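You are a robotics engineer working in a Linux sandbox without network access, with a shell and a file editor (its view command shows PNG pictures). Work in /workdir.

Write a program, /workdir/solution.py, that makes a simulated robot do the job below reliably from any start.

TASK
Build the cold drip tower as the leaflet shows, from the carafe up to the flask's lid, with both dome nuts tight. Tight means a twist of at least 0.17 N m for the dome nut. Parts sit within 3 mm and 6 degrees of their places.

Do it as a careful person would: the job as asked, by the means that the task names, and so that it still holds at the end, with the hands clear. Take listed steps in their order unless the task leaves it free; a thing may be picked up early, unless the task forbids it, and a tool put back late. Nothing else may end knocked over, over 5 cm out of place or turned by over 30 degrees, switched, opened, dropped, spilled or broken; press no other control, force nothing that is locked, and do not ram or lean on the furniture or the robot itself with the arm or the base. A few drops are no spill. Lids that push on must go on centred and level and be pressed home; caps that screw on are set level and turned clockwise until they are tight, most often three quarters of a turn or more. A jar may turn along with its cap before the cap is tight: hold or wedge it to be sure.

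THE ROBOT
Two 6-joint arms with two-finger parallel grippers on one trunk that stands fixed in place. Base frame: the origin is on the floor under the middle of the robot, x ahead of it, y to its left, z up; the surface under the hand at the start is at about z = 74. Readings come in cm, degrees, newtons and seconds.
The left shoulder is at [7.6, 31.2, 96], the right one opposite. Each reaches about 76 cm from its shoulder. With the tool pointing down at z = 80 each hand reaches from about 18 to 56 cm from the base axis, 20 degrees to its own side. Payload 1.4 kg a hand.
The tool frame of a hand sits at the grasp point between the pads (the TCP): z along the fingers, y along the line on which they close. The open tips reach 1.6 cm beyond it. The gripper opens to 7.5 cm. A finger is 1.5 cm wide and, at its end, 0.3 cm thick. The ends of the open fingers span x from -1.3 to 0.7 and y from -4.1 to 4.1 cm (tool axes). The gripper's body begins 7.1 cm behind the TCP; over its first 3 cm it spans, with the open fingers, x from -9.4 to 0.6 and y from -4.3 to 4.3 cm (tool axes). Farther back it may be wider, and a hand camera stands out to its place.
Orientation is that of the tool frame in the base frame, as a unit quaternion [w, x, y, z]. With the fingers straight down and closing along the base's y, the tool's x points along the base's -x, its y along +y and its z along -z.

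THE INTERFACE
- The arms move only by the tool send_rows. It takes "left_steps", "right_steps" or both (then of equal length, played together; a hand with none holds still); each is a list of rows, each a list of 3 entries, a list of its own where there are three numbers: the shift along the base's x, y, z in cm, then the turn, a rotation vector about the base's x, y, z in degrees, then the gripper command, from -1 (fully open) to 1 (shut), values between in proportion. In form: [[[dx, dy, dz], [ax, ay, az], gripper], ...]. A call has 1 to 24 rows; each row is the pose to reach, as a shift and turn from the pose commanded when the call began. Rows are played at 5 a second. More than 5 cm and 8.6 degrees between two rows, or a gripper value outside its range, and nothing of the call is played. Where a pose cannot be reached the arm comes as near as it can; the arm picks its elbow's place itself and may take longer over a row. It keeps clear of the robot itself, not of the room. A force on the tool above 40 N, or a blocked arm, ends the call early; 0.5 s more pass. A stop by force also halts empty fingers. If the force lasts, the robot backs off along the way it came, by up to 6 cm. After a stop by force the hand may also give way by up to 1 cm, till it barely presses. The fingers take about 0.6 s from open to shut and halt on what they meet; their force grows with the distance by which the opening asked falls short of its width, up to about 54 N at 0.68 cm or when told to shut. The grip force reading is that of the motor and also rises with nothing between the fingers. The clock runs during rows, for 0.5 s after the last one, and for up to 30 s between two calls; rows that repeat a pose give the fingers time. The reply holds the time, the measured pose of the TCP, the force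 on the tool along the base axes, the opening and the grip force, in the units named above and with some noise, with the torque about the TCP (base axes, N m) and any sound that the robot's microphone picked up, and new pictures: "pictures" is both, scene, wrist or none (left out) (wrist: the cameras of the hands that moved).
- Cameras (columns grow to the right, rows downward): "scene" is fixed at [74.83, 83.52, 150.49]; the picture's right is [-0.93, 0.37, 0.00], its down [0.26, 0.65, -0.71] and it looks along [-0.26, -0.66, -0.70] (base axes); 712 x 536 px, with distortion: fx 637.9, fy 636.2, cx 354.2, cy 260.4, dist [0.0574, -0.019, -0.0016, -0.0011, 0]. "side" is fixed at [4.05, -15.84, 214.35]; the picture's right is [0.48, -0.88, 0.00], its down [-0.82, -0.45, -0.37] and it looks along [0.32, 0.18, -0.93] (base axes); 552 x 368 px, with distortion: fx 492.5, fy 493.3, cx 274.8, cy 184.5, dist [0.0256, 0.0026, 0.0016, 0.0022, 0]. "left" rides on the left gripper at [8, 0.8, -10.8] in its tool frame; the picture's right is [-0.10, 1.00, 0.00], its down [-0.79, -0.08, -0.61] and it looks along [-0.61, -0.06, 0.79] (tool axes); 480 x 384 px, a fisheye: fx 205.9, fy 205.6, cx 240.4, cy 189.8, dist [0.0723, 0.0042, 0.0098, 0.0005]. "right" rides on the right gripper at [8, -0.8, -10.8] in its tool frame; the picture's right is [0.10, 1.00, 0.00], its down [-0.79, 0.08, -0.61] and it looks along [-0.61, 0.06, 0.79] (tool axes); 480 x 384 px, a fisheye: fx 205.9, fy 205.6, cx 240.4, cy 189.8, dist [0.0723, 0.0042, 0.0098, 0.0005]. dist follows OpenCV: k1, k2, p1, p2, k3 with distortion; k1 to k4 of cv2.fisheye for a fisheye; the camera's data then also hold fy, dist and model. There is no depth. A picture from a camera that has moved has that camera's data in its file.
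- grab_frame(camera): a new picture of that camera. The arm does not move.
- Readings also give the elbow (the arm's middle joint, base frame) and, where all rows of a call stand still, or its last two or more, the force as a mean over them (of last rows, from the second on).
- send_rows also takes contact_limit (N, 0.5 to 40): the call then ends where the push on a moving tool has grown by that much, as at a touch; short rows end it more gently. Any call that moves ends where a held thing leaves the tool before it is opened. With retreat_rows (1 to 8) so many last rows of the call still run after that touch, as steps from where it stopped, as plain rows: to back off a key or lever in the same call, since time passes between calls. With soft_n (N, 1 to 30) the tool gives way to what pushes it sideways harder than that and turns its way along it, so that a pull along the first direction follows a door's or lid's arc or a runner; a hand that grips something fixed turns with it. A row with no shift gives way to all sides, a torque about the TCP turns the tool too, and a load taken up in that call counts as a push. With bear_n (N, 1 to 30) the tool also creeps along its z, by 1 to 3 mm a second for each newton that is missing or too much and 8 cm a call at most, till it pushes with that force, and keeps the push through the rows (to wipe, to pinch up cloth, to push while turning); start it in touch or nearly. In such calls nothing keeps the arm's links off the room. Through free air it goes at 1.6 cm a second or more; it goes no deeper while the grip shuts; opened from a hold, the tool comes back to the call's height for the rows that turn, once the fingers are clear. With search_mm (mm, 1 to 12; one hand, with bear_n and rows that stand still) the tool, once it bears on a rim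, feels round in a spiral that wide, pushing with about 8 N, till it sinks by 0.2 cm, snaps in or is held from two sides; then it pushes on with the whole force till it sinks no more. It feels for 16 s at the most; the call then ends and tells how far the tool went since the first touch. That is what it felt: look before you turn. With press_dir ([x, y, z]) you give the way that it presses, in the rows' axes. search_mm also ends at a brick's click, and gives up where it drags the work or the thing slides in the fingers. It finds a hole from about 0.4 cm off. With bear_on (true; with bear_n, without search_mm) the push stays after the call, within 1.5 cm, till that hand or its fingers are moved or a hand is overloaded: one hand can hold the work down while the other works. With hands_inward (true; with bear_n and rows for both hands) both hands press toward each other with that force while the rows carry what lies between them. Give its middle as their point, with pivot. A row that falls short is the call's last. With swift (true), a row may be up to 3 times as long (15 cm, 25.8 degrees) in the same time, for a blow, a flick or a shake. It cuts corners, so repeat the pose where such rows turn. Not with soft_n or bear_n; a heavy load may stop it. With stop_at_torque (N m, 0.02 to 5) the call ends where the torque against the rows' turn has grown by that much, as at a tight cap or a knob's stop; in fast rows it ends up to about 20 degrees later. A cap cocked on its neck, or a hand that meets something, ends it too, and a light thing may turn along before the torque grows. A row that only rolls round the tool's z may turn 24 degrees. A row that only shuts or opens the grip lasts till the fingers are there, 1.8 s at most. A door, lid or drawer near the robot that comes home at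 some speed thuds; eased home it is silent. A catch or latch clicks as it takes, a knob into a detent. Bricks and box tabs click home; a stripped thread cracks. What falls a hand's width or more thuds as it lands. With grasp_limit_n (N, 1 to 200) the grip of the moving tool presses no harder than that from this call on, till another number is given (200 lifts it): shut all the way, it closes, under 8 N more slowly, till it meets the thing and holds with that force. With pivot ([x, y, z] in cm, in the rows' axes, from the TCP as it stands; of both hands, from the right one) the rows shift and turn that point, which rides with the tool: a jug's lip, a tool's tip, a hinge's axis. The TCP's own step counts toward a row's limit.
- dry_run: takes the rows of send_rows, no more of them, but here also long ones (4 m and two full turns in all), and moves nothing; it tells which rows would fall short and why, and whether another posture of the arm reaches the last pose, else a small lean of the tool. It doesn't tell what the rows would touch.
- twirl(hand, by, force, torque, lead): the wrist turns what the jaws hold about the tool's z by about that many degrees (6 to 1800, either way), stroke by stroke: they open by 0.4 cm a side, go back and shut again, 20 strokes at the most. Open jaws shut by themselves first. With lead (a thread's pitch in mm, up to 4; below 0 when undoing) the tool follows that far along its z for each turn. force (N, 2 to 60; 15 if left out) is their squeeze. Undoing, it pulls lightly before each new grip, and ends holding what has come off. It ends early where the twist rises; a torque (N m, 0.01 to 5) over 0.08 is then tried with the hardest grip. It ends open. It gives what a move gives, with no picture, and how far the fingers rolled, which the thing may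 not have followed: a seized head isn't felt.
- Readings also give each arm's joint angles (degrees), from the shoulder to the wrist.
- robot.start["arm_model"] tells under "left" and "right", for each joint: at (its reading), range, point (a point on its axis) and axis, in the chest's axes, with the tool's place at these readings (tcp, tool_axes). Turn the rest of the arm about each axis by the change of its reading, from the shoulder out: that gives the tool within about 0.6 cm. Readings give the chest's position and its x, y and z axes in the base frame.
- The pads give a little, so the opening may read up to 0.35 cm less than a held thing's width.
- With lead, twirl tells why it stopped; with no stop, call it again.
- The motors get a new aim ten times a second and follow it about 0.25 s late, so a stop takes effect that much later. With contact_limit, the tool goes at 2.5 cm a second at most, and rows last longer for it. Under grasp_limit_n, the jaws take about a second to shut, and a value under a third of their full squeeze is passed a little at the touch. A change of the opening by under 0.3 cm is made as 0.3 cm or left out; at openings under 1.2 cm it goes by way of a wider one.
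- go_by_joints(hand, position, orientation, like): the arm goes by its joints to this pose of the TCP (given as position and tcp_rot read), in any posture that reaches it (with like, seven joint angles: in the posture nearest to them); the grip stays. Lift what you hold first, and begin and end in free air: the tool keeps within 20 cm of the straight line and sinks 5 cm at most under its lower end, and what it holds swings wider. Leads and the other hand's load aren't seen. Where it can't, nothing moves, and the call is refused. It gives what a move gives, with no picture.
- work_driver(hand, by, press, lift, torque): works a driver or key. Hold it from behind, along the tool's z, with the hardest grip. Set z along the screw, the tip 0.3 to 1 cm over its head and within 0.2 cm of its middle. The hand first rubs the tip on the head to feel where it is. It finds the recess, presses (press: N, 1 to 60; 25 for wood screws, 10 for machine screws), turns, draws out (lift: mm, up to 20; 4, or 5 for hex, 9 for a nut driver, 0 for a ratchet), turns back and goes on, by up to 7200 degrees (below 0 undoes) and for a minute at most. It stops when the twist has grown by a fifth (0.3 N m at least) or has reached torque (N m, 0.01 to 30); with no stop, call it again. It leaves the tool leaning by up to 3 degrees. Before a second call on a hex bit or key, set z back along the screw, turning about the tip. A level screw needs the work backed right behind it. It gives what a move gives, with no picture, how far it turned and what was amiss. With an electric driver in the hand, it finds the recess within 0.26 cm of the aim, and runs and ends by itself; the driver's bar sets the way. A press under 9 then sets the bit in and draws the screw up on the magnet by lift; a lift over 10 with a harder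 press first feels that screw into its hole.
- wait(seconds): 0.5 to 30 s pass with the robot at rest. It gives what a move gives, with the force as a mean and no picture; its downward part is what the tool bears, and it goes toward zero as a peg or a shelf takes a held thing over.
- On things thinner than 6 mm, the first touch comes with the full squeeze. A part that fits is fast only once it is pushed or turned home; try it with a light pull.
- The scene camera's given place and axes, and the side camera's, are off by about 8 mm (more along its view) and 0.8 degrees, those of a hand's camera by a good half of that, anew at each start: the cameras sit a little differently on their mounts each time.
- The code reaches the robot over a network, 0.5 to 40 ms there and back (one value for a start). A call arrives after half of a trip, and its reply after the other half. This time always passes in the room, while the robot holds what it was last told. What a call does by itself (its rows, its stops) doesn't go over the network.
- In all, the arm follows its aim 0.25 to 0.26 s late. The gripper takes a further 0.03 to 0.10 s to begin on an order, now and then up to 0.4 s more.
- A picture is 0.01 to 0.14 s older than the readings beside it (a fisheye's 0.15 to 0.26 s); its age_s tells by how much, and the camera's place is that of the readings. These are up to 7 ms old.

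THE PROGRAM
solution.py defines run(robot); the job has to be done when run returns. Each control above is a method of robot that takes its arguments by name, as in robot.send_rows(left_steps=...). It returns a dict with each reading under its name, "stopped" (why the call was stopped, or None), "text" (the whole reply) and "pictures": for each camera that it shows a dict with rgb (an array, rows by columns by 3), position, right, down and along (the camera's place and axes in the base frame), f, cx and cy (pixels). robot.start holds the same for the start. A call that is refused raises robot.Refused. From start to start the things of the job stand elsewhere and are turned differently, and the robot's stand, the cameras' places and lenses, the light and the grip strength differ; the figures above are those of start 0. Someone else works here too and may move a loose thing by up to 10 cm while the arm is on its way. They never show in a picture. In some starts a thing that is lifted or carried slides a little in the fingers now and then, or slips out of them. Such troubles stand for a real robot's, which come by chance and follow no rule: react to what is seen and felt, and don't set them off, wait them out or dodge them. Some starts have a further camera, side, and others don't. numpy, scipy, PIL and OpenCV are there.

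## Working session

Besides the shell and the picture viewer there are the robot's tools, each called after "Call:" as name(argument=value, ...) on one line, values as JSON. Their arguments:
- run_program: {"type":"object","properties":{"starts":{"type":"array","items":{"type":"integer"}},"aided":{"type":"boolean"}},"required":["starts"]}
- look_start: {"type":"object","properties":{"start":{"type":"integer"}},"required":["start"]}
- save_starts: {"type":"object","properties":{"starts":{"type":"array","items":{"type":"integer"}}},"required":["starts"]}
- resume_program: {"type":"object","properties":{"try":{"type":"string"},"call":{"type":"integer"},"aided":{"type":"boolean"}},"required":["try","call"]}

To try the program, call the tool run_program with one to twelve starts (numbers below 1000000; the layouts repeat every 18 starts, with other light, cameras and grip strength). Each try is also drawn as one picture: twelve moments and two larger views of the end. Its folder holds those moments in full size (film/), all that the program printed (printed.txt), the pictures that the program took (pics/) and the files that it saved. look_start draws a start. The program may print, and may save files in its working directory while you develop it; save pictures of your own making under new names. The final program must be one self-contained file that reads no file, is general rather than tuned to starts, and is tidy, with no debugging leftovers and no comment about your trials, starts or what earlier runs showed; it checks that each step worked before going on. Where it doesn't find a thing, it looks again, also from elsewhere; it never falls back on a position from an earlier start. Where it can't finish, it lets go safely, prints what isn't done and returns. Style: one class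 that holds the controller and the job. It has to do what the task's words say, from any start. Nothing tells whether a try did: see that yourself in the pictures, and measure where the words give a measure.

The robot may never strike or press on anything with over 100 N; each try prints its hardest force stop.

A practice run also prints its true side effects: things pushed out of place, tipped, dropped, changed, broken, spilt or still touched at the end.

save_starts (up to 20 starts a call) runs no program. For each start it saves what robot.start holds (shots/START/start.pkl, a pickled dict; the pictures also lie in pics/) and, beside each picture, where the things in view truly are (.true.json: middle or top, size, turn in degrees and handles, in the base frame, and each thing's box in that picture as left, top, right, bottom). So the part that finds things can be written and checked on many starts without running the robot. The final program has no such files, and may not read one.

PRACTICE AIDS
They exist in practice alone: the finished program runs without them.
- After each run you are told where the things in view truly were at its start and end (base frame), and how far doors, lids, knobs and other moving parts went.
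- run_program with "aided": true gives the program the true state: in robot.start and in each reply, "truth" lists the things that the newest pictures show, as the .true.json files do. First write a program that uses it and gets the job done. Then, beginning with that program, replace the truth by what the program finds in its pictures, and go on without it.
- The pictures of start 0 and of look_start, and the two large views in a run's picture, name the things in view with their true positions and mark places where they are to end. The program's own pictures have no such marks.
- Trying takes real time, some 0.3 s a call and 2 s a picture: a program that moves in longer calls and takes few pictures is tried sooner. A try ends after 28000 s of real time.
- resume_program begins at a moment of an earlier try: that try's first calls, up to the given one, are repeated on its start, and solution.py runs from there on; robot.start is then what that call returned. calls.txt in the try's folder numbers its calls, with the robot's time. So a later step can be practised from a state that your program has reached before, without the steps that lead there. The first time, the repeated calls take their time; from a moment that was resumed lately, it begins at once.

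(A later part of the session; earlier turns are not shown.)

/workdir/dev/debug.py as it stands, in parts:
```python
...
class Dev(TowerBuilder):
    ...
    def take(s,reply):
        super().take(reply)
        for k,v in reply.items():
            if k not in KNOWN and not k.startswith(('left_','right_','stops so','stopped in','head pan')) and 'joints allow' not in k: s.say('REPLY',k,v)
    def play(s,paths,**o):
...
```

Call:
run_program(starts=[3,1,11,5,6,7,8,9,10,12,14,15], aided=true)

```text
start 3: the program ran to its end; ended at 686 s after 490 calls; force stops 0; side effects: tower shelf0 on the floor; picture: runs/043_start3/film.png
truly, at the start (base frame, cm): drip tower base middle [62.8, 3.7, 87.8], turned 0.0 degrees; small carafe middle [62.7, 40.1, 78.7], turned -89.0 degrees; drip collar middle [53.2, 39.8, 75.5], turned -89.0 degrees; tower shelf middle [67.8, -36.5, 76.0], turned 93.0 degrees; tower shelf middle [55.2, -29.1, 76.2], turned -90.0 degrees; spacer tube middle [48.0, -19.1, 79.6], turned -90.0 degrees; spacer tube middle [48.0, -39.1, 79.6], turned -90.0 degrees; grounds beaker middle [62.9, 31.6, 78.0], turned -89.0 degrees; stem filter middle [54.1, 30.1, 76.7], turned 95.0 degrees; spreader dish middle [53.6, 22.8, 75.2], turned -89.0 degrees; drip valve middle [46.5, -29.1, 76.4], turned -90.0 degrees; flask seal middle [43.8, 35.6, 75.5], turned -89.0 degrees; water flask middle [63.1, 23.1, 79.1], turned -89.0 degrees; flask lid middle [44.0, 26.6, 75.9], turned -89.0 degrees; dome nut middle [42.3, -21.6, 75.6], turned 90.0 degrees; dome nut middle [42.3, -36.6, 75.6], turned 90.0 degrees
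truly, at the end (base frame, cm): 
Stopped: cannot find: shelf. Not done: shelf, nut, nut, valve, seal, flask, lid
parts 8 wall 955 cpu 125

start 1: the program ran to its end; ended at 956 s after 832 calls; force stops 0; side effects: none; picture: runs/043_start1/film.png
truly, at the start (base frame, cm): drip tower base middle [44.9, 5.9, 87.8], turned -33.0 degrees; small carafe middle [52.7, 45.9, 78.7], turned -94.0 degrees; drip collar middle [43.2, 46.5, 75.5], turned -94.0 degrees; tower shelf middle [57.0, -20.7, 76.1], turned -80.0 degrees; tower shelf middle [46.1, -24.1, 76.2], turned -91.0 degrees; spacer tube middle [39.0, -14.0, 79.6], turned -91.0 degrees; spacer tube middle [38.8, -34.0, 79.6], turned -91.0 degrees; grounds beaker middle [52.1, 37.4, 78.0], turned -94.0 degrees; stem filter middle [45.0, 39.1, 76.7], turned -112.0 degrees; spreader dish middle [42.1, 29.5, 75.2], turned -94.0 degrees; drip valve middle [37.4, -24.0, 76.4], turned -91.0 degrees; flask seal middle [33.5, 43.1, 75.5], turned -94.0 degrees; water flask middle [51.6, 29.0, 79.1], turned -94.0 degrees; flask lid middle [32.9, 34.1, 75.9], turned -94.0 degrees; dome nut middle [33.3, -16.4, 75.6], turned 89.0 degrees; dome nut middle [33.2, -31.4, 75.6], turned 89.0 degrees
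truly, at the end (base frame, cm): drip tower base middle [44.9, 5.9, 87.8], turned -32.0 degrees; small carafe middle [44.8, 5.8, 79.9], turned -29.0 degrees; drip collar middle [44.7, 5.8, 84.4], turned -43.0 degrees; tower shelf middle [44.8, 5.8, 88.1], turned -32.0 degrees; tower shelf middle [44.9, 5.8, 99.8], turned -33.0 degrees; spacer tube middle [51.4, 1.6, 93.9], turned -84.0 degrees; spacer tube middle [38.3, 10.0, 93.9], turned -18.0 degrees; grounds beaker middle [44.7, 5.7, 91.1], turned -21.0 degrees; stem filter middle [44.7, 5.7, 91.4], turned -99.0 degrees; spreader dish middle [44.7, 5.8, 94.9], turned -145.0 degrees; drip valve middle [44.9, 5.9, 100.2], turned -63.0 degrees; flask seal middle [44.9, 5.9, 101.9], turned -176.0 degrees; water flask middle [44.9, 5.9, 105.9], turned -127.0 degrees; flask lid middle [44.9, 5.9, 111.5], turned 179.0 degrees; dome nut middle [38.3, 10.0, 102.3], turned 104.0 degrees; dome nut middle [51.4, 1.7, 102.3], turned 77.0 degrees
The tower is built.
parts 15 wall 1584 cpu 104

start 11: the program ran to its end; ended at 149 s after 108 calls; force stops 0; side effects: tower funnel is still touched; picture: runs/043_start11/film.png
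truly, at the start (base frame, cm): drip tower base middle [49.3, 2.0, 87.8], turned 13.0 degrees; small carafe middle [58.5, 41.9, 78.7], turned -89.0 degrees; drip collar middle [47.4, 40.9, 75.5], turned -45.0 degrees; tower shelf middle [50.5, -14.0, 75.4], turned 176.0 degrees; tower shelf middle [51.7, -29.9, 76.2], turned -96.0 degrees; spacer tube middle [45.5, -19.2, 79.6], turned -96.0 degrees; spacer tube middle [43.5, -39.1, 79.6], turned -96.0 degrees; grounds beaker middle [58.7, 33.4, 78.0], turned -89.0 degrees; stem filter middle [49.2, 33.2, 76.7], turned -89.0 degrees; spreader dish middle [49.4, 24.7, 75.2], turned -89.0 degrees; drip valve middle [43.0, -29.0, 76.4], turned -96.0 degrees; flask seal middle [39.6, 37.5, 75.5], turned -89.0 degrees; water flask middle [58.9, 24.9, 79.1], turned -89.0 degrees; flask lid middle [39.8, 28.5, 75.9], turned -89.0 degrees; dome nut middle [39.6, -21.2, 75.6], turned 84.0 degrees; dome nut middle [38.1, -36.1, 75.6], turned 84.0 degrees
truly, at the end (base frame, cm): drip tower base middle [40.1, 5.0, 87.8], turned 87.0 degrees; small carafe middle [40.1, 4.9, 79.9], turned -74.0 degrees; drip collar middle [31.8, 6.5, 87.5], turned -69.0 degrees; tower shelf middle [50.5, -14.0, 75.4], turned 176.0 degrees; tower shelf middle [51.7, -29.9, 76.2], turned -96.0 degrees; spacer tube middle [45.5, -19.2, 79.6], turned -96.0 degrees; spacer tube middle [43.5, -39.1, 79.6], turned -96.0 degrees; grounds beaker middle [58.7, 33.4, 78.0], turned -89.0 degrees; stem filter middle [49.2, 33.2, 76.7], turned -89.0 degrees; spreader dish middle [49.4, 24.7, 75.2], turned -89.0 degrees; drip valve middle [43.0, -29.0, 76.4], turned -96.0 degrees; flask seal middle [39.6, 37.5, 75.5], turned -89.0 degrees; water flask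 middle [58.9, 24.9, 79.1], turned -89.0 degrees; flask lid middle [39.8, 28.5, 75.9], turned -89.0 degrees; dome nut middle [39.6, -21.2, 75.6], turned 84.0 degrees; dome nut middle [38.1, -36.1, 75.6], turned 84.0 degrees
Stopped: no hand can take the collar to its place. Not done: collar, shelf, beaker, filter, dish, spacer, spacer, shelf, nut, nut, valve, seal, flask, lid
The left hand stays where it is: the collar cannot be stood aside
parts 1 wall 231 cpu 25

start 5: the program ran to its end; ended at 714 s after 619 calls; force stops 0; side effects: none; picture: runs/043_start5/film.png
truly, at the start (base frame, cm): drip tower base middle [38.7, 12.9, 87.8], turned -148.0 degrees; small carafe middle [43.2, 50.1, 78.7], turned -95.0 degrees; drip collar middle [33.8, 51.0, 75.5], turned -95.0 degrees; tower shelf middle [48.0, -14.7, 76.1], turned -73.0 degrees; tower shelf middle [36.8, -18.6, 76.2], turned -87.0 degrees; spacer tube middle [29.1, -9.0, 79.6], turned -87.0 degrees; spacer tube middle [30.1, -28.9, 79.6], turned -87.0 degrees; grounds beaker middle [41.1, 42.5, 78.0], turned -24.0 degrees; stem filter middle [33.0, 42.6, 76.7], turned -95.0 degrees; spreader dish middle [32.2, 34.1, 75.2], turned -95.0 degrees; drip valve middle [28.1, -19.0, 76.4], turned -87.0 degrees; flask seal middle [23.9, 47.9, 75.5], turned -95.0 degrees; water flask middle [41.6, 33.2, 79.1], turned -95.0 degrees; flask lid middle [23.1, 39.0, 75.9], turned -95.0 degrees; dome nut middle [23.5, -11.7, 75.6], turned 93.0 degrees; dome nut middle [24.3, -26.7, 75.6], turned 93.0 degrees
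truly, at the end (base frame, cm): drip tower base middle [38.7, 12.9, 87.8], turned -148.0 degrees; small carafe middle [38.8, 12.9, 79.9], turned -145.0 degrees; drip collar middle [38.9, 12.8, 84.4], turned -142.0 degrees; tower shelf middle [38.7, 12.9, 99.8], turned 32.0 degrees; tower shelf middle [38.7, 13.0, 88.1], turned -148.0 degrees; spacer tube middle [45.3, 17.1, 93.9], turned -54.0 degrees; spacer tube middle [32.1, 8.8, 93.9], turned 23.0 degrees; grounds beaker middle [38.8, 13.0, 91.1], turned -62.0 degrees; stem filter middle [38.7, 13.0, 91.4], turned -165.0 degrees; spreader dish middle [38.8, 13.0, 94.9], turned 171.0 degrees; drip valve middle [38.7, 12.8, 100.2], turned -143.0 degrees; flask seal middle [38.7, 12.9, 102.0], turned 119.0 degrees; water flask middle [38.6, 12.9, 106.0], turned -124.0 degrees; flask lid middle [38.6, 12.9, 111.6], turned 140.0 degrees; dome nut middle [32.1, 8.7, 102.3], turned 56.0 degrees; dome nut middle [45.3, 17.1, 102.3], turned 164.0 degrees
The tower is built.
parts 15 wall 1127 cpu 86

start 6: the program ran to its end; ended at 179 s after 133 calls; force stops 0; side effects: tower shelf1 is still touched; picture: runs/043_start6/film.png
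truly, at the start (base frame, cm): drip tower base middle [50.1, 11.4, 87.8], turned -142.0 degrees; small carafe middle [57.6, 49.7, 78.7], turned -88.0 degrees; drip collar middle [48.1, 49.3, 75.5], turned -88.0 degrees; tower shelf middle [64.1, -21.1, 76.1], turned -98.0 degrees; tower shelf middle [52.2, -18.9, 76.2], turned -98.0 degrees; spacer tube middle [46.4, -8.0, 79.6], turned -98.0 degrees; spacer tube middle [43.6, -27.8, 79.6], turned -98.0 degrees; grounds beaker middle [57.9, 41.2, 78.0], turned -88.0 degrees; stem filter middle [46.8, 41.0, 76.7], turned 152.0 degrees; spreader dish middle [48.8, 32.3, 75.2], turned -88.0 degrees; drip valve middle [43.5, -17.7, 76.4], turned -98.0 degrees; flask seal middle [38.8, 44.9, 75.5], turned -88.0 degrees; water flask middle [58.3, 32.7, 79.1], turned -88.0 degrees; flask lid middle [39.1, 35.9, 75.9], turned -88.0 degrees; dome nut middle [40.4, -9.7, 75.6], turned 82.0 degrees; dome nut middle [38.3, -24.5, 75.6], turned 82.0 degrees
truly, at the end (base frame, cm): drip tower base middle [41.2, 11.1, 87.8], turned -103.0 degrees; small carafe middle [41.2, 11.1, 79.9], turned -96.0 degrees; drip collar middle [41.3, 11.0, 84.4], turned -112.0 degrees; tower shelf middle [64.4, -21.1, 76.2], turned -119.0 degrees; tower shelf middle [52.0, -19.3, 79.8], turned -99.0 degrees; spacer tube middle [46.9, -8.2, 79.6], turned -99.0 degrees; spacer tube middle [43.9, -28.0, 79.6], turned -99.0 degrees; grounds beaker middle [57.9, 41.2, 78.0], turned -88.0 degrees; stem filter middle [46.8, 41.0, 76.7], turned 152.0 degrees; spreader dish middle [48.8, 32.3, 75.2], turned -88.0 degrees; drip valve middle [43.9, -17.9, 76.4], turned -99.0 degrees; flask seal middle [38.8, 44.9, 75.5], turned -88.0 degrees; water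 flask middle [58.3, 32.7, 79.1], turned -88.0 degrees; flask lid middle [39.1, 35.9, 75.9], turned -88.0 degrees; dome nut middle [40.9, -9.8, 75.6], turned 81.0 degrees; dome nut middle [38.6, -24.7, 75.6], turned 81.0 degrees
Stopped: no hand can take the shelf to its place. Not done: shelf, beaker, filter, dish, spacer, spacer, shelf, nut, nut, valve, seal, flask, lid
The right hand stays where it is: the shelf cannot be stood aside
parts 2 wall 267 cpu 28

start 7: the program ran to its end; ended at 220 s after 175 calls; force stops 0; side effects: tower shelf1 is still touched; picture: runs/043_start7/film.png
truly, at the start (base frame, cm): drip tower base middle [62.3, 8.3, 87.8], turned 147.0 degrees; small carafe middle [63.8, 44.7, 78.7], turned -90.0 degrees; drip collar middle [54.3, 44.7, 75.5], turned -90.0 degrees; tower shelf middle [69.4, -19.0, 75.9], turned -92.0 degrees; tower shelf middle [56.1, -23.0, 76.2], turned -92.0 degrees; spacer tube middle [49.3, -12.7, 79.6], turned -92.0 degrees; spacer tube middle [48.5, -32.7, 79.6], turned -92.0 degrees; grounds beaker middle [63.8, 36.2, 78.0], turned -90.0 degrees; stem filter middle [52.7, 38.4, 76.7], turned -84.0 degrees; spreader dish middle [54.3, 27.7, 75.2], turned -90.0 degrees; drip valve middle [47.4, -22.6, 76.4], turned -92.0 degrees; flask seal middle [44.8, 40.7, 75.5], turned -90.0 degrees; water flask middle [63.8, 27.7, 79.1], turned -90.0 degrees; flask lid middle [44.8, 31.7, 75.9], turned -90.0 degrees; dome nut middle [43.5, -15.0, 75.6], turned 88.0 degrees; dome nut middle [42.9, -30.0, 75.6], turned 88.0 degrees
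truly, at the end (base frame, cm): drip tower base middle [46.3, 5.8, 87.8], turned 91.0 degrees; small carafe middle [46.4, 5.8, 79.9], turned -84.0 degrees; drip collar middle [46.4, 5.7, 84.4], turned -65.0 degrees; tower shelf middle [69.5, -19.0, 75.9], turned -92.0 degrees; tower shelf middle [59.1, -23.7, 79.7], turned -92.0 degrees; spacer tube middle [49.4, -12.7, 79.6], turned -92.0 degrees; spacer tube middle [48.6, -32.7, 79.6], turned -92.0 degrees; grounds beaker middle [63.8, 36.2, 78.0], turned -90.0 degrees; stem filter middle [52.7, 38.4, 76.7], turned -84.0 degrees; spreader dish middle [54.3, 27.7, 75.2], turned -90.0 degrees; drip valve middle [47.4, -22.6, 76.4], turned -92.0 degrees; flask seal middle [44.8, 40.7, 75.5], turned -90.0 degrees; water flask middle [63.8, 27.7, 79.1], turned -90.0 degrees; flask lid middle [44.8, 31.7, 75.9], turned -90.0 degrees; dome nut middle [43.6, -15.0, 75.6], turned 88.0 degrees; dome nut middle [43.0, -30.0, 75.6], turned 88.0 degrees
Stopped: no hand can take the shelf to its place. Not done: shelf, beaker, filter, dish, spacer, spacer, shelf, nut, nut, valve, seal, flask, lid
The right hand stays where it is: the shelf cannot be stood aside
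parts 2 wall 335 cpu 29

start 8: the program ran to its end; ended at 130 s after 105 calls; force stops 0; side effects: none; picture: runs/043_start8/film.png
truly, at the start (base frame, cm): drip tower base middle [46.7, 6.1, 87.8], turned -109.0 degrees; small carafe middle [47.5, 45.4, 78.7], turned -94.0 degrees; drip collar middle [38.0, 46.1, 75.5], turned -94.0 degrees; tower shelf middle [54.0, -27.9, 75.8], turned 74.0 degrees; tower shelf middle [40.7, -23.4, 76.2], turned -96.0 degrees; spacer tube middle [34.6, -12.7, 79.6], turned -96.0 degrees; spacer tube middle [32.4, -32.5, 79.6], turned -96.0 degrees; grounds beaker middle [46.8, 36.9, 78.0], turned -94.0 degrees; stem filter middle [38.9, 36.8, 76.7], turned 12.0 degrees; spreader dish middle [36.7, 29.2, 75.2], turned -94.0 degrees; drip valve middle [32.0, -22.4, 76.4], turned -96.0 degrees; flask seal middle [28.2, 42.9, 75.5], turned -94.0 degrees; water flask middle [46.2, 28.5, 79.1], turned -94.0 degrees; flask lid middle [27.6, 33.9, 75.9], turned -94.0 degrees; dome nut middle [28.7, -14.5, 75.6], turned 84.0 degrees; dome nut middle [27.0, -29.4, 75.6], turned 84.0 degrees
truly, at the end (base frame, cm): drip tower base middle [46.7, 6.1, 87.8], turned -109.0 degrees; small carafe middle [46.7, 6.0, 79.9], turned -99.0 degrees; drip collar middle [46.7, 6.1, 84.4], turned -118.0 degrees; tower shelf middle [55.3, -28.4, 79.3], turned 75.0 degrees; tower shelf middle [40.7, -23.4, 76.2], turned -96.0 degrees; spacer tube middle [34.6, -12.6, 79.6], turned -96.0 degrees; spacer tube middle [32.4, -32.5, 79.6], turned -96.0 degrees; grounds beaker middle [46.8, 36.9, 78.0], turned -94.0 degrees; stem filter middle [38.9, 36.8, 76.7], turned 12.0 degrees; spreader dish middle [36.7,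 29.2, 75.2], turned -94.0 degrees; drip valve middle [32.0, -22.4, 76.4], turned -96.0 degrees; flask seal middle [28.2, 42.9, 75.5], turned -94.0 degrees; water flask middle [46.2, 28.5, 79.1], turned -94.0 degrees; flask lid middle [27.6, 33.9, 75.9], turned -94.0 degrees; dome nut middle [28.7, -14.5, 75.6], turned 84.0 degrees; dome nut middle [27.0, -29.4, 75.6], turned 84.0 degrees
Stopped: no hand can take the shelf to its place. Not done: shelf, beaker, filter, dish, spacer, spacer, shelf, nut, nut, valve, seal, flask, lid
The right hand stays where it is: the shelf cannot be stood aside
parts 2 wall 201 cpu 21

start 9: the program ran to its end; ended at 181 s after 132 calls; force stops 0; side effects: none; picture: runs/043_start9/film.png
truly, at the start (base frame, cm): drip tower base middle [38.5, 12.9, 87.8], turned -113.0 degrees; small carafe middle [47.4, 52.1, 78.7], turned -90.0 degrees; drip collar middle [40.0, 51.4, 75.5], turned -88.0 degrees; tower shelf middle [52.3, -17.4, 76.1], turned 102.0 degrees; tower shelf middle [40.6, -19.8, 76.2], turned -96.0 degrees; spacer tube middle [34.5, -9.1, 79.6], turned -96.0 degrees; spacer tube middle [32.4, -29.0, 79.6], turned -96.0 degrees; grounds beaker middle [47.4, 43.6, 78.0], turned -90.0 degrees; stem filter middle [37.9, 43.6, 76.7], turned -90.0 degrees; spreader dish middle [38.0, 35.1, 75.2], turned -90.0 degrees; drip valve middle [32.0, -18.9, 76.4], turned -96.0 degrees; flask seal middle [28.4, 48.0, 75.5], turned -90.0 degrees; water flask middle [47.5, 35.1, 79.1], turned -90.0 degrees; flask lid middle [28.5, 39.0, 75.9], turned -90.0 degrees; dome nut middle [28.6, -11.0, 75.6], turned 84.0 degrees; dome nut middle [27.0, -25.9, 75.6], turned 84.0 degrees
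truly, at the end (base frame, cm): drip tower base middle [39.2, 12.7, 87.8], turned -114.0 degrees; small carafe middle [39.2, 12.7, 79.9], turned -104.0 degrees; drip collar middle [39.2, 12.6, 84.4], turned -105.0 degrees; tower shelf middle [52.3, -17.4, 76.1], turned 102.0 degrees; tower shelf middle [40.7, -20.0, 76.2], turned -96.0 degrees; spacer tube middle [34.5, -9.1, 79.6], turned -96.0 degrees; spacer tube middle [32.4, -29.0, 79.6], turned -96.0 degrees; grounds beaker middle [47.4, 43.6, 78.0], turned -90.0 degrees; stem filter middle [37.9, 43.6, 76.7], turned -90.0 degrees; spreader dish middle [38.0, 35.1, 75.2], turned -90.0 degrees; drip valve middle [32.0, -18.9, 76.4], turned -96.0 degrees; flask seal middle [28.4, 48.0, 75.5], turned -90.0 degrees; water flask middle [47.5, 35.1, 79.1], turned -90.0 degrees; flask lid middle [28.5, 39.0, 75.9], turned -90.0 degrees; dome nut middle [28.6, -11.0, 75.6], turned 84.0 degrees; dome nut middle [27.0, -25.9, 75.6], turned 84.0 degrees
Stopped: the left hand finds no free way. Not done: shelf, beaker, filter, dish, spacer, spacer, shelf, nut, nut, valve, seal, flask, lid
parts 2 wall 253 cpu 34

start 10: the program ran to its end; ended at 1074 s after 888 calls; force stops 1, the hardest at 40 N; side effects: none; picture: runs/043_start10/film.png
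truly, at the start (base frame, cm): drip tower base middle [46.7, 10.6, 87.8], turned 175.0 degrees; small carafe middle [58.0, 44.0, 78.7], turned -89.0 degrees; drip collar middle [50.8, 46.4, 75.5], turned -72.0 degrees; tower shelf middle [65.3, -28.5, 75.8], turned 65.0 degrees; tower shelf middle [51.5, -23.8, 76.2], turned -90.0 degrees; spacer tube middle [44.3, -13.8, 79.6], turned -90.0 degrees; spacer tube middle [44.3, -33.8, 79.6], turned -90.0 degrees; grounds beaker middle [58.2, 35.5, 78.0], turned -89.0 degrees; stem filter middle [48.7, 35.3, 76.7], turned -89.0 degrees; spreader dish middle [48.9, 26.8, 75.2], turned -89.0 degrees; drip valve middle [42.8, -23.8, 76.4], turned -90.0 degrees; flask seal middle [39.1, 39.6, 75.5], turned -89.0 degrees; water flask middle [58.4, 27.0, 79.1], turned -89.0 degrees; flask lid middle [39.3, 30.6, 75.9], turned -89.0 degrees; dome nut middle [38.6, -16.3, 75.6], turned 90.0 degrees; dome nut middle [38.6, -31.3, 75.6], turned 90.0 degrees
truly, at the end (base frame, cm): drip tower base middle [46.7, 10.6, 87.8], turned 175.0 degrees; small carafe middle [46.7, 10.5, 79.9], turned -175.0 degrees; drip collar middle [46.7, 10.5, 84.4], turned -155.0 degrees; tower shelf middle [46.8, 10.6, 99.8], turned 175.0 degrees; tower shelf middle [46.7, 10.5, 88.1], turned 175.0 degrees; spacer tube middle [54.5, 9.9, 93.9], turned -56.0 degrees; spacer tube middle [39.0, 11.2, 93.9], turned -18.0 degrees; grounds beaker middle [46.7, 10.4, 91.1], turned -143.0 degrees; stem filter middle [46.6, 10.4, 91.4], turned -169.0 degrees; spreader dish middle [46.7, 10.4, 94.9], turned 175.0 degrees; drip valve middle [46.8, 10.6, 100.2], turned -40.0 degrees; flask seal middle [50.6, 16.3, 77.3], turned -86.0 degrees; water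 flask middle [58.4, 27.0, 79.1], turned -89.0 degrees; flask lid middle [39.3, 30.6, 75.9], turned -89.0 degrees; dome nut middle [54.5, 9.9, 102.3], turned 122.0 degrees; dome nut middle [38.9, 11.3, 102.3], turned 148.0 degrees
Stopped: cannot find: seal. Not done: seal, flask, lid
parts 12 wall 1417 cpu 120

start 12: the program ran to its end; ended at 677 s after 625 calls; force stops 0; side effects: none; picture: runs/043_start12/film.png
truly, at the start (base frame, cm): drip tower base middle [39.5, 4.7, 87.8], turned -124.0 degrees; small carafe middle [48.8, 44.7, 78.7], turned -90.0 degrees; drip collar middle [39.3, 44.7, 75.5], turned -90.0 degrees; tower shelf middle [52.9, -29.0, 76.0], turned -77.0 degrees; tower shelf middle [41.5, -23.8, 76.2], turned -90.0 degrees; spacer tube middle [34.3, -13.8, 79.6], turned -90.0 degrees; spacer tube middle [34.3, -33.8, 79.6], turned -90.0 degrees; grounds beaker middle [48.8, 36.2, 78.0], turned -90.0 degrees; stem filter middle [39.3, 36.2, 76.7], turned -90.0 degrees; spreader dish middle [39.3, 27.7, 75.2], turned -90.0 degrees; drip valve middle [32.8, -23.8, 76.4], turned -90.0 degrees; flask seal middle [29.8, 40.7, 75.5], turned -90.0 degrees; water flask middle [48.8, 27.7, 79.1], turned -90.0 degrees; flask lid middle [29.8, 31.7, 75.9], turned -90.0 degrees; dome nut middle [28.6, -16.3, 75.6], turned 90.0 degrees; dome nut middle [28.6, -31.3, 75.6], turned 90.0 degrees
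truly, at the end (base frame, cm): drip tower base middle [39.5, 4.7, 87.8], turned -124.0 degrees; small carafe middle [39.5, 4.6, 79.9], turned -112.0 degrees; drip collar middle [39.6, 4.6, 84.4], turned -134.0 degrees; tower shelf middle [39.4, 4.6, 88.1], turned -124.0 degrees; tower shelf middle [39.5, 4.7, 99.8], turned -124.0 degrees; spacer tube middle [43.8, 11.1, 93.9], turned -102.0 degrees; spacer tube middle [35.2, -1.8, 93.9], turned 11.0 degrees; grounds beaker middle [39.5, 4.5, 91.1], turned -92.0 degrees; stem filter middle [39.5, 4.5, 91.4], turned -149.0 degrees; spreader dish middle [39.5, 4.6, 94.9], turned -124.0 degrees; drip valve middle [39.5, 4.7, 100.2], turned -93.0 degrees; flask seal middle [39.5, 4.7, 101.9], turned 156.0 degrees; water flask middle [39.5, 4.7, 105.9], turned -121.0 degrees; flask lid middle [39.6, 4.7, 111.5], turned 156.0 degrees; dome nut middle [43.8, 11.2, 102.3], turned 128.0 degrees; dome nut middle [35.2, -1.8, 102.3], turned 55.0 degrees
The tower is built.
parts 15 wall 1115 cpu 79

start 14: the program ran to its end; ended at 71 s after 33 calls; force stops 0; side effects: none; picture: runs/043_start14/film.png
truly, at the start (base frame, cm): drip tower base middle [35.1, 12.2, 87.8], turned 151.0 degrees; small carafe middle [43.0, 52.1, 78.7], turned -87.0 degrees; drip collar middle [35.5, 51.0, 75.5], turned 103.0 degrees; tower shelf middle [37.5, -3.6, 75.4], turned 0.0 degrees; tower shelf middle [36.5, -18.8, 76.2], turned -90.0 degrees; spacer tube middle [29.3, -8.8, 79.6], turned -90.0 degrees; spacer tube middle [29.3, -28.8, 79.6], turned -90.0 degrees; grounds beaker middle [43.3, 43.6, 78.0], turned -87.0 degrees; stem filter middle [33.9, 43.1, 76.7], turned -87.0 degrees; spreader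 dish middle [34.2, 34.7, 75.2], turned -87.0 degrees; drip valve middle [27.8, -18.8, 76.4], turned -90.0 degrees; flask seal middle [24.2, 47.2, 75.5], turned -87.0 degrees; water flask middle [43.7, 35.1, 79.1], turned -87.0 degrees; flask lid middle [24.6, 38.2, 75.9], turned -87.0 degrees; dome nut middle [23.6, -11.3, 75.6], turned 90.0 degrees; dome nut middle [23.6, -26.3, 75.6], turned 90.0 degrees
truly, at the end (base frame, cm): drip tower base middle [35.1, 12.2, 87.8], turned 151.0 degrees; small carafe middle [43.5, 24.0, 78.3], turned -86.0 degrees; drip collar middle [35.5, 51.0, 75.5], turned 103.0 degrees; tower shelf middle [37.5, -3.6, 75.4], turned 0.0 degrees; tower shelf middle [36.5, -18.8, 76.2], turned -90.0 degrees; spacer tube middle [29.3, -8.8, 79.6], turned -90.0 degrees; spacer tube middle [29.3, -28.8, 79.6], turned -90.0 degrees; grounds beaker middle [43.3, 43.6, 78.0], turned -87.0 degrees; stem filter middle [33.9, 43.1, 76.7], turned -87.0 degrees; spreader dish middle [34.2, 34.7, 75.2], turned -87.0 degrees; drip valve middle [27.8, -18.8, 76.4], turned -90.0 degrees; flask seal middle [24.2, 47.2, 75.5], turned -87.0 degrees; water flask middle [43.7, 35.1, 79.1], turned -87.0 degrees; flask lid middle [24.6, 38.2, 75.9], turned -87.0 degrees; dome nut middle [23.6, -11.3, 75.6], turned 90.0 degrees; dome nut middle [23.6, -26.3, 75.6], turned 90.0 degrees
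Stopped: the left hand finds no free way. Not done: carafe, collar, shelf, beaker, filter, dish, spacer, spacer, shelf, nut, nut, valve, seal, flask, lid
parts 0 wall 131 cpu 27

start 15: the program ran to its end; ended at 464 s after 431 calls; force stops 0; side effects: none; picture: runs/043_start15/film.png
truly, at the start (base frame, cm): drip tower base middle [36.7, 11.9, 87.8], turned 177.0 degrees; small carafe middle [43.3, 50.0, 78.7], turned -93.0 degrees; drip collar middle [35.8, 50.1, 75.5], turned -29.0 degrees; tower shelf middle [47.3, -22.7, 76.1], turned -116.0 degrees; tower shelf middle [36.3, -19.0, 76.2], turned -91.0 degrees; spacer tube middle [29.3, -8.8, 79.6], turned -91.0 degrees; spacer tube middle [28.9, -28.8, 79.6], turned -91.0 degrees; grounds beaker middle [42.9, 41.5, 78.0], turned -93.0 degrees; stem filter middle [33.4, 42.0, 76.7], turned -93.0 degrees; spreader dish middle [32.9, 33.5, 75.2], turned -93.0 degrees; drip valve middle [27.6, -18.8, 76.4], turned -91.0 degrees; flask seal middle [24.1, 47.0, 75.5], turned -93.0 degrees; water flask middle [42.4, 33.0, 79.1], turned -93.0 degrees; flask lid middle [23.6, 38.0, 75.9], turned -93.0 degrees; dome nut middle [23.6, -11.2, 75.6], turned 89.0 degrees; dome nut middle [23.3, -26.2, 75.6], turned 89.0 degrees
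truly, at the end (base frame, cm): drip tower base middle [36.7, 11.9, 87.8], turned 177.0 degrees; small carafe middle [36.7, 11.8, 79.9], turned -168.0 degrees; drip collar middle [36.8, 11.8, 84.4], turned -154.0 degrees; tower shelf middle [36.8, 10.5, 101.2], turned 7.0 degrees; tower shelf middle [36.8, 11.9, 88.1], turned -2.0 degrees; spacer tube middle [44.6, 11.5, 93.9], turned -143.0 degrees; spacer tube middle [28.8, 12.3, 93.9], turned 41.0 degrees; grounds beaker middle [36.8, 11.9, 91.1], turned -146.0 degrees; stem filter middle [36.9, 11.9, 91.4], turned -178.0 degrees; spreader dish middle [36.8, 11.9, 94.9], turned 151.0 degrees; drip valve middle [27.8, -19.1, 76.4], turned -92.0 degrees; flask seal middle [24.1, 47.0, 75.5], turned -93.0 degrees; water flask middle [42.4, 33.0, 79.1], turned -93.0 degrees; flask lid middle [23.6, 38.0, 75.9], turned -93.0 degrees; dome nut middle [23.9, -11.5, 75.6], turned 88.0 degrees; dome nut middle [23.4, -26.4, 75.6], turned 88.0 degrees
Stopped: the shelf is not down in its place. Not done: shelf, nut, nut, valve, seal, flask, lid
parts 8 wall 716 cpu 60
```

```bash
cd /workdir && cat > tr.sh <<'E'
#!/bin/bash
# tr.sh RUN : troubles per start
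for d in $(ls -d runs/${1}*); do echo "=== $d"; grep -E "TROUBLE|LOST|TRUTH|REPLY|STAND|FIND T|Traceback|Error" $d/log.txt | grep -v -e 'joints allow' -e 'head pan' -e 'stops so' | sed 's/  */ /g; s/\[ /[/g; s/RuntimeError//; s/; the commanded pose is now the measured one//; s/ < persist:[0-9]*//; s/ < add_part:[0-9]*//' | awk '{k=$0; sub(/^\[[^]]*\] /,"",k); if(k!=p)print; p=k}' | cut -c1-${W:-170} | head -${N:-14}; done
E
chmod +x tr.sh; ./tr.sh 043
```

```text
=== runs/043_start1
[106 131s] TROUBLE ('the shelf cannot be brought to its place') seat:562
[106 131s] STAND shelf [57.06 -20.77 75.54]
[127 158s] TROUBLE ('the shelf cannot be brought to its place') seat:562
[127 158s] STAND shelf [57.27 -20.57 75.48]
[147 183s] TROUBLE ('the shelf cannot be brought to its place') seat:562
[147 183s] STAND shelf [57.58 -20.5 75.43]
[381 436s] TRUTH elsewhere valve [37.3, -21.6, 76.4] tilt 0 yaw -91.0
[381 436s] TRUTH elsewhere nut [33.2, -14.0, 75.6] tilt 0 yaw 89.0
[381 436s] TRUTH elsewhere nut [33.0, -29.0, 75.6] tilt 0 yaw 89.0
[463 501s] TROUBLE ('the shelf is not where it was') pick:461 < fetch:511
[478 523s] TROUBLE ('the shelf cannot be brought to its place') seat:562
[481 531s] STAND shelf [46.11 -21.87 75.48]
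[504 572s] TRUTH elsewhere nut [33.2, -14.1, 75.6] tilt 0 yaw 89.0
[507 578s] TROUBLE ('the shelf is not in the hand as it should be') pick:479 < fetch:511
=== runs/043_start10
[140 144s] TROUBLE ('the shelf cannot be brought to its place') seat:562
[140 144s] STAND shelf [51.53 -23.78 75.54]
[153 159s] TROUBLE ('the shelf is not where it was') pick:461 < fetch:511
[165 182s] STAND shelf [51.53 -23.78 75.54]
[187 210s] TROUBLE ('the fingers missed the shelf') pick:472 < fetch:511
[190 214s] TRUTH elsewhere shelf [54.0, -24.7, 76.2] tilt 0 yaw -88.0
[198 230s] TROUBLE ('the fingers missed the shelf') pick:472 < fetch:511
[225 280s] STAND shelf [51.53 -23.78 75.54]
[506 579s] TROUBLE ('the fingers missed the shelf') pick:472 < fetch:511
[533 618s] TROUBLE ('the shelf is not in the hand as it should be') pick:479 < fetch:511
[546 636s] TROUBLE ('the shelf cannot be brought to its place') seat:562
[546 636s] STAND shelf [56.79 -26.14 75.44]
[675 784s] TROUBLE ('the valve cannot be brought to its place') seat:562
[675 784s] STAND valve [42.86 -23.76 74.38]
=== runs/043_start11
[31 50s] FIND TOWER
[78 116s] TROUBLE ('the collar is not to be seen where it should be') inspect:557 < seat:567
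[85 122s] TROUBLE ('the collar is not to be seen where it should be') inspect:557 < line_up:582 < seat:569
[105 143s] TROUBLE ('the collar is not to be seen where it should be') inspect:557 < seat:567
[106 143s] TROUBLE ('no hand can take the collar to its place') fetch:515
[106 143s] STAND collar [48.26 40.87 74.43]
=== runs/043_start12
[19 31s] TROUBLE ('stopped in row 6 (left hand): the held thing left the tool') drive:311 < glide:316 < pick:475 < fetch:511
[19 31s] LOST carafe [49.05 44.37 78.63] gap 4.08
[99 133s] TROUBLE ('the shelf is not in the hand as it should be') pick:479 < fetch:511
[102 136s] TRUTH elsewhere shelf [52.8, -27.7, 76.1] tilt 3 yaw -79.0
=== runs/043_start14
[19 33s] TROUBLE ('the left hand finds no free way') travel:362 < seat:565
[19 33s] STAND carafe [44. 24. 74.]
=== runs/043_start15
[130 150s] TROUBLE ('the shelf cannot be brought to its place') seat:562
[130 150s] STAND shelf [47.21 -23. 75.23]
[428 457s] TROUBLE ('the shelf is not down in its place') add_part:714
=== runs/043_start3
[30 48s] FIND TOWER
[358 419s] TRUTH elsewhere shelf [39.0, 1.2, 102.3] tilt 1 yaw 88.0
[359 419s] TROUBLE ('the shelf does not sit in its place') check_seat:685
[362 425s] TRUTH elsewhere shelf [31.6, -28.0, 102.7] tilt 16 yaw 73.0
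[366 432s] TRUTH elsewhere shelf [44.1, -28.6, 95.7] tilt 21 yaw 85.0
[368 436s] TRUTH elsewhere shelf [70.4, -9.8, 78.1] tilt 13 yaw 121.0
[368 436s] TROUBLE ('the shelf is not where it was') pick:461 < fetch:511
[371 441s] TRUTH elsewhere shelf [55.2, -13.9, 100.1] tilt 14 yaw 101.0
[373 444s] TRUTH elsewhere shelf [55.2, -13.9, 98.6] tilt 14 yaw 101.0
[375 446s] TRUTH elsewhere shelf [55.2, -13.8, 98.4] tilt 14 yaw 101.0
[377 449s] TRUTH elsewhere shelf [44.3, -28.4, 95.7] tilt 21 yaw 85.0
[379 453s] TRUTH elsewhere shelf [44.3, -28.5, 95.8] tilt 21 yaw 85.0
[381 458s] TRUTH elsewhere shelf [61.5, -21.4, 91.7] tilt 7 yaw 136.0
[383 463s] TRUTH elsewhere shelf [61.3, -21.3, 91.3] tilt 7 yaw 136.0
=== runs/043_start5
[13 23s] TRUTH elsewhere carafe [40.3, 51.0, 78.7] tilt 0 yaw -95.0
[13 23s] TROUBLE ('the carafe is not where it was') pick:461 < fetch:511
[101 138s] TROUBLE ('the left hand finds no free way') travel:362 < seat:565
=== runs/043_start6
[29 48s] FIND TOWER
[110 148s] TROUBLE ('the shelf cannot be brought to its place') seat:562
[110 148s] STAND shelf [64.37 -20.83 75.4 ]
[131 175s] TROUBLE ('the shelf cannot be brought to its place') seat:562
[131 175s] TROUBLE ('no hand can take the shelf to its place') fetch:515
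[132 179s] STAND shelf [52.53 -18.85 75.52]
=== runs/043_start7
[30 46s] FIND TOWER
[145 172s] TROUBLE ('the shelf is not in the hand as it should be') pick:479 < fetch:511
[173 216s] TROUBLE ('the shelf cannot be brought to its place') seat:562
[173 216s] TROUBLE ('no hand can take the shelf to its place') fetch:515
[174 220s] STAND shelf [59. 3. 74.]
=== runs/043_start8
[90 106s] TROUBLE ('the shelf is not in the hand as it should be') pick:479 < fetch:511
[103 126s] TROUBLE ('the shelf cannot be brought to its place') seat:562
[103 126s] TROUBLE ('no hand can take the shelf to its place') fetch:515
[104 130s] STAND shelf [59. -12. 74.]
=== runs/043_start9
[29 44s] FIND TOWER
[117 151s] TROUBLE ('the left hand finds no free way') travel:362 < seat:565
[117 151s] STAND shelf [40.69 -20. 75.57]
```

```bash
cd /workdir; ls; wc -l dev/*.py; cat go.sh lg.sh tr.sh
```

```text
dev
go.sh
lg.sh
pics
runs
shots
solution.py
start0
tr.sh
v
    84 dev/arm.py
    16 dev/cache.py
    59 dev/cam.py
    22 dev/carry1.py
   119 dev/debug.py
    14 dev/depth.py
    94 dev/dv.py
    22 dev/errmodel.py
    53 dev/fitfingers.py
    28 dev/fitshape.py
    27 dev/flask1.py
    28 dev/fr.py
     8 dev/fr2.py
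    16 dev/fr3.py
    13 dev/fr4.py
   122 dev/geo.py
   908 dev/job.py
   585 dev/job_v1.py
   659 dev/job_v2.py
   672 dev/job_v3.py
   894 dev/job_v4.py
    59 dev/kin.py
    48 dev/lab.py
    34 dev/nut1.py
    11 dev/nut2.py
    13 dev/parts_view.py
   455 dev/plan.py
   258 dev/plan_v2.py
   260 dev/plan_v3.py
   455 dev/plan_v4.py
    47 dev/seal1.py
   181 dev/shapes.py
    16 dev/sheet.py
    23 dev/show.py
     8 dev/site1.py
    15 dev/site2.py
    22 dev/site3.py
     9 dev/t1.py
    24 dev/t2.py
    20 dev/t3.py
    16 dev/t4.py
    20 dev/t5.py
    12 dev/t6.py
     7 dev/t7.py
    13 dev/top.py
   322 dev/vision.py
    34 dev/world.py
  6825 total
#!/bin/bash
# usage: go.sh [state.pkl] ['python action body']
cat > /workdir/solution.py <<EOT
import os; os.environ['OMP_NUM_THREADS']=os.environ['OPENBLAS_NUM_THREADS']='1'
import sys; sys.path.insert(0,'/workdir/dev')
import debug
from debug import *
def action(b):
    ${2:-b.build()}
def run(robot): debug.run(robot,'$1',action)
EOT
#!/bin/bash
# lg.sh run [from-pattern] : short log
f=$(ls -d /workdir/runs/${1}*/ | head -1)log.txt
[ -d /workdir/runs/$1 ] && f=/workdir/runs/$1/log.txt
grep -v -e "${X:- look }" -e '^  File' -e '^    ' -e 'joints allow' -e 'head pan' -e 'stops so far' -e 'REPLY stopped' $f | sed -n "/${2:-.}/,\$p" | sed 's/  */ /g; s/\[ /[/g' | cut -c1-${W:-190}
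#!/bin/bash
# tr.sh RUN : troubles per start
for d in $(ls -d runs/${1}*); do echo "=== $d"; grep -E "TROUBLE|LOST|TRUTH|REPLY|STAND|FIND T|Traceback|Error" $d/log.txt | grep -v -e 'joints allow' -e 'head pan' -e 'stops so' | sed 's/  */ /g; s/\[ /[/g; s/RuntimeError//; s/; the commanded pose is now the measured one//; s/ < persist:[0-9]*//; s/ < add_part:[0-9]*//' | awk '{k=$0; sub(/^\[[^]]*\] /,"",k); if(k!=p)print; p=k}' | cut -c1-${W:-170} | head -${N:-14}; done
```

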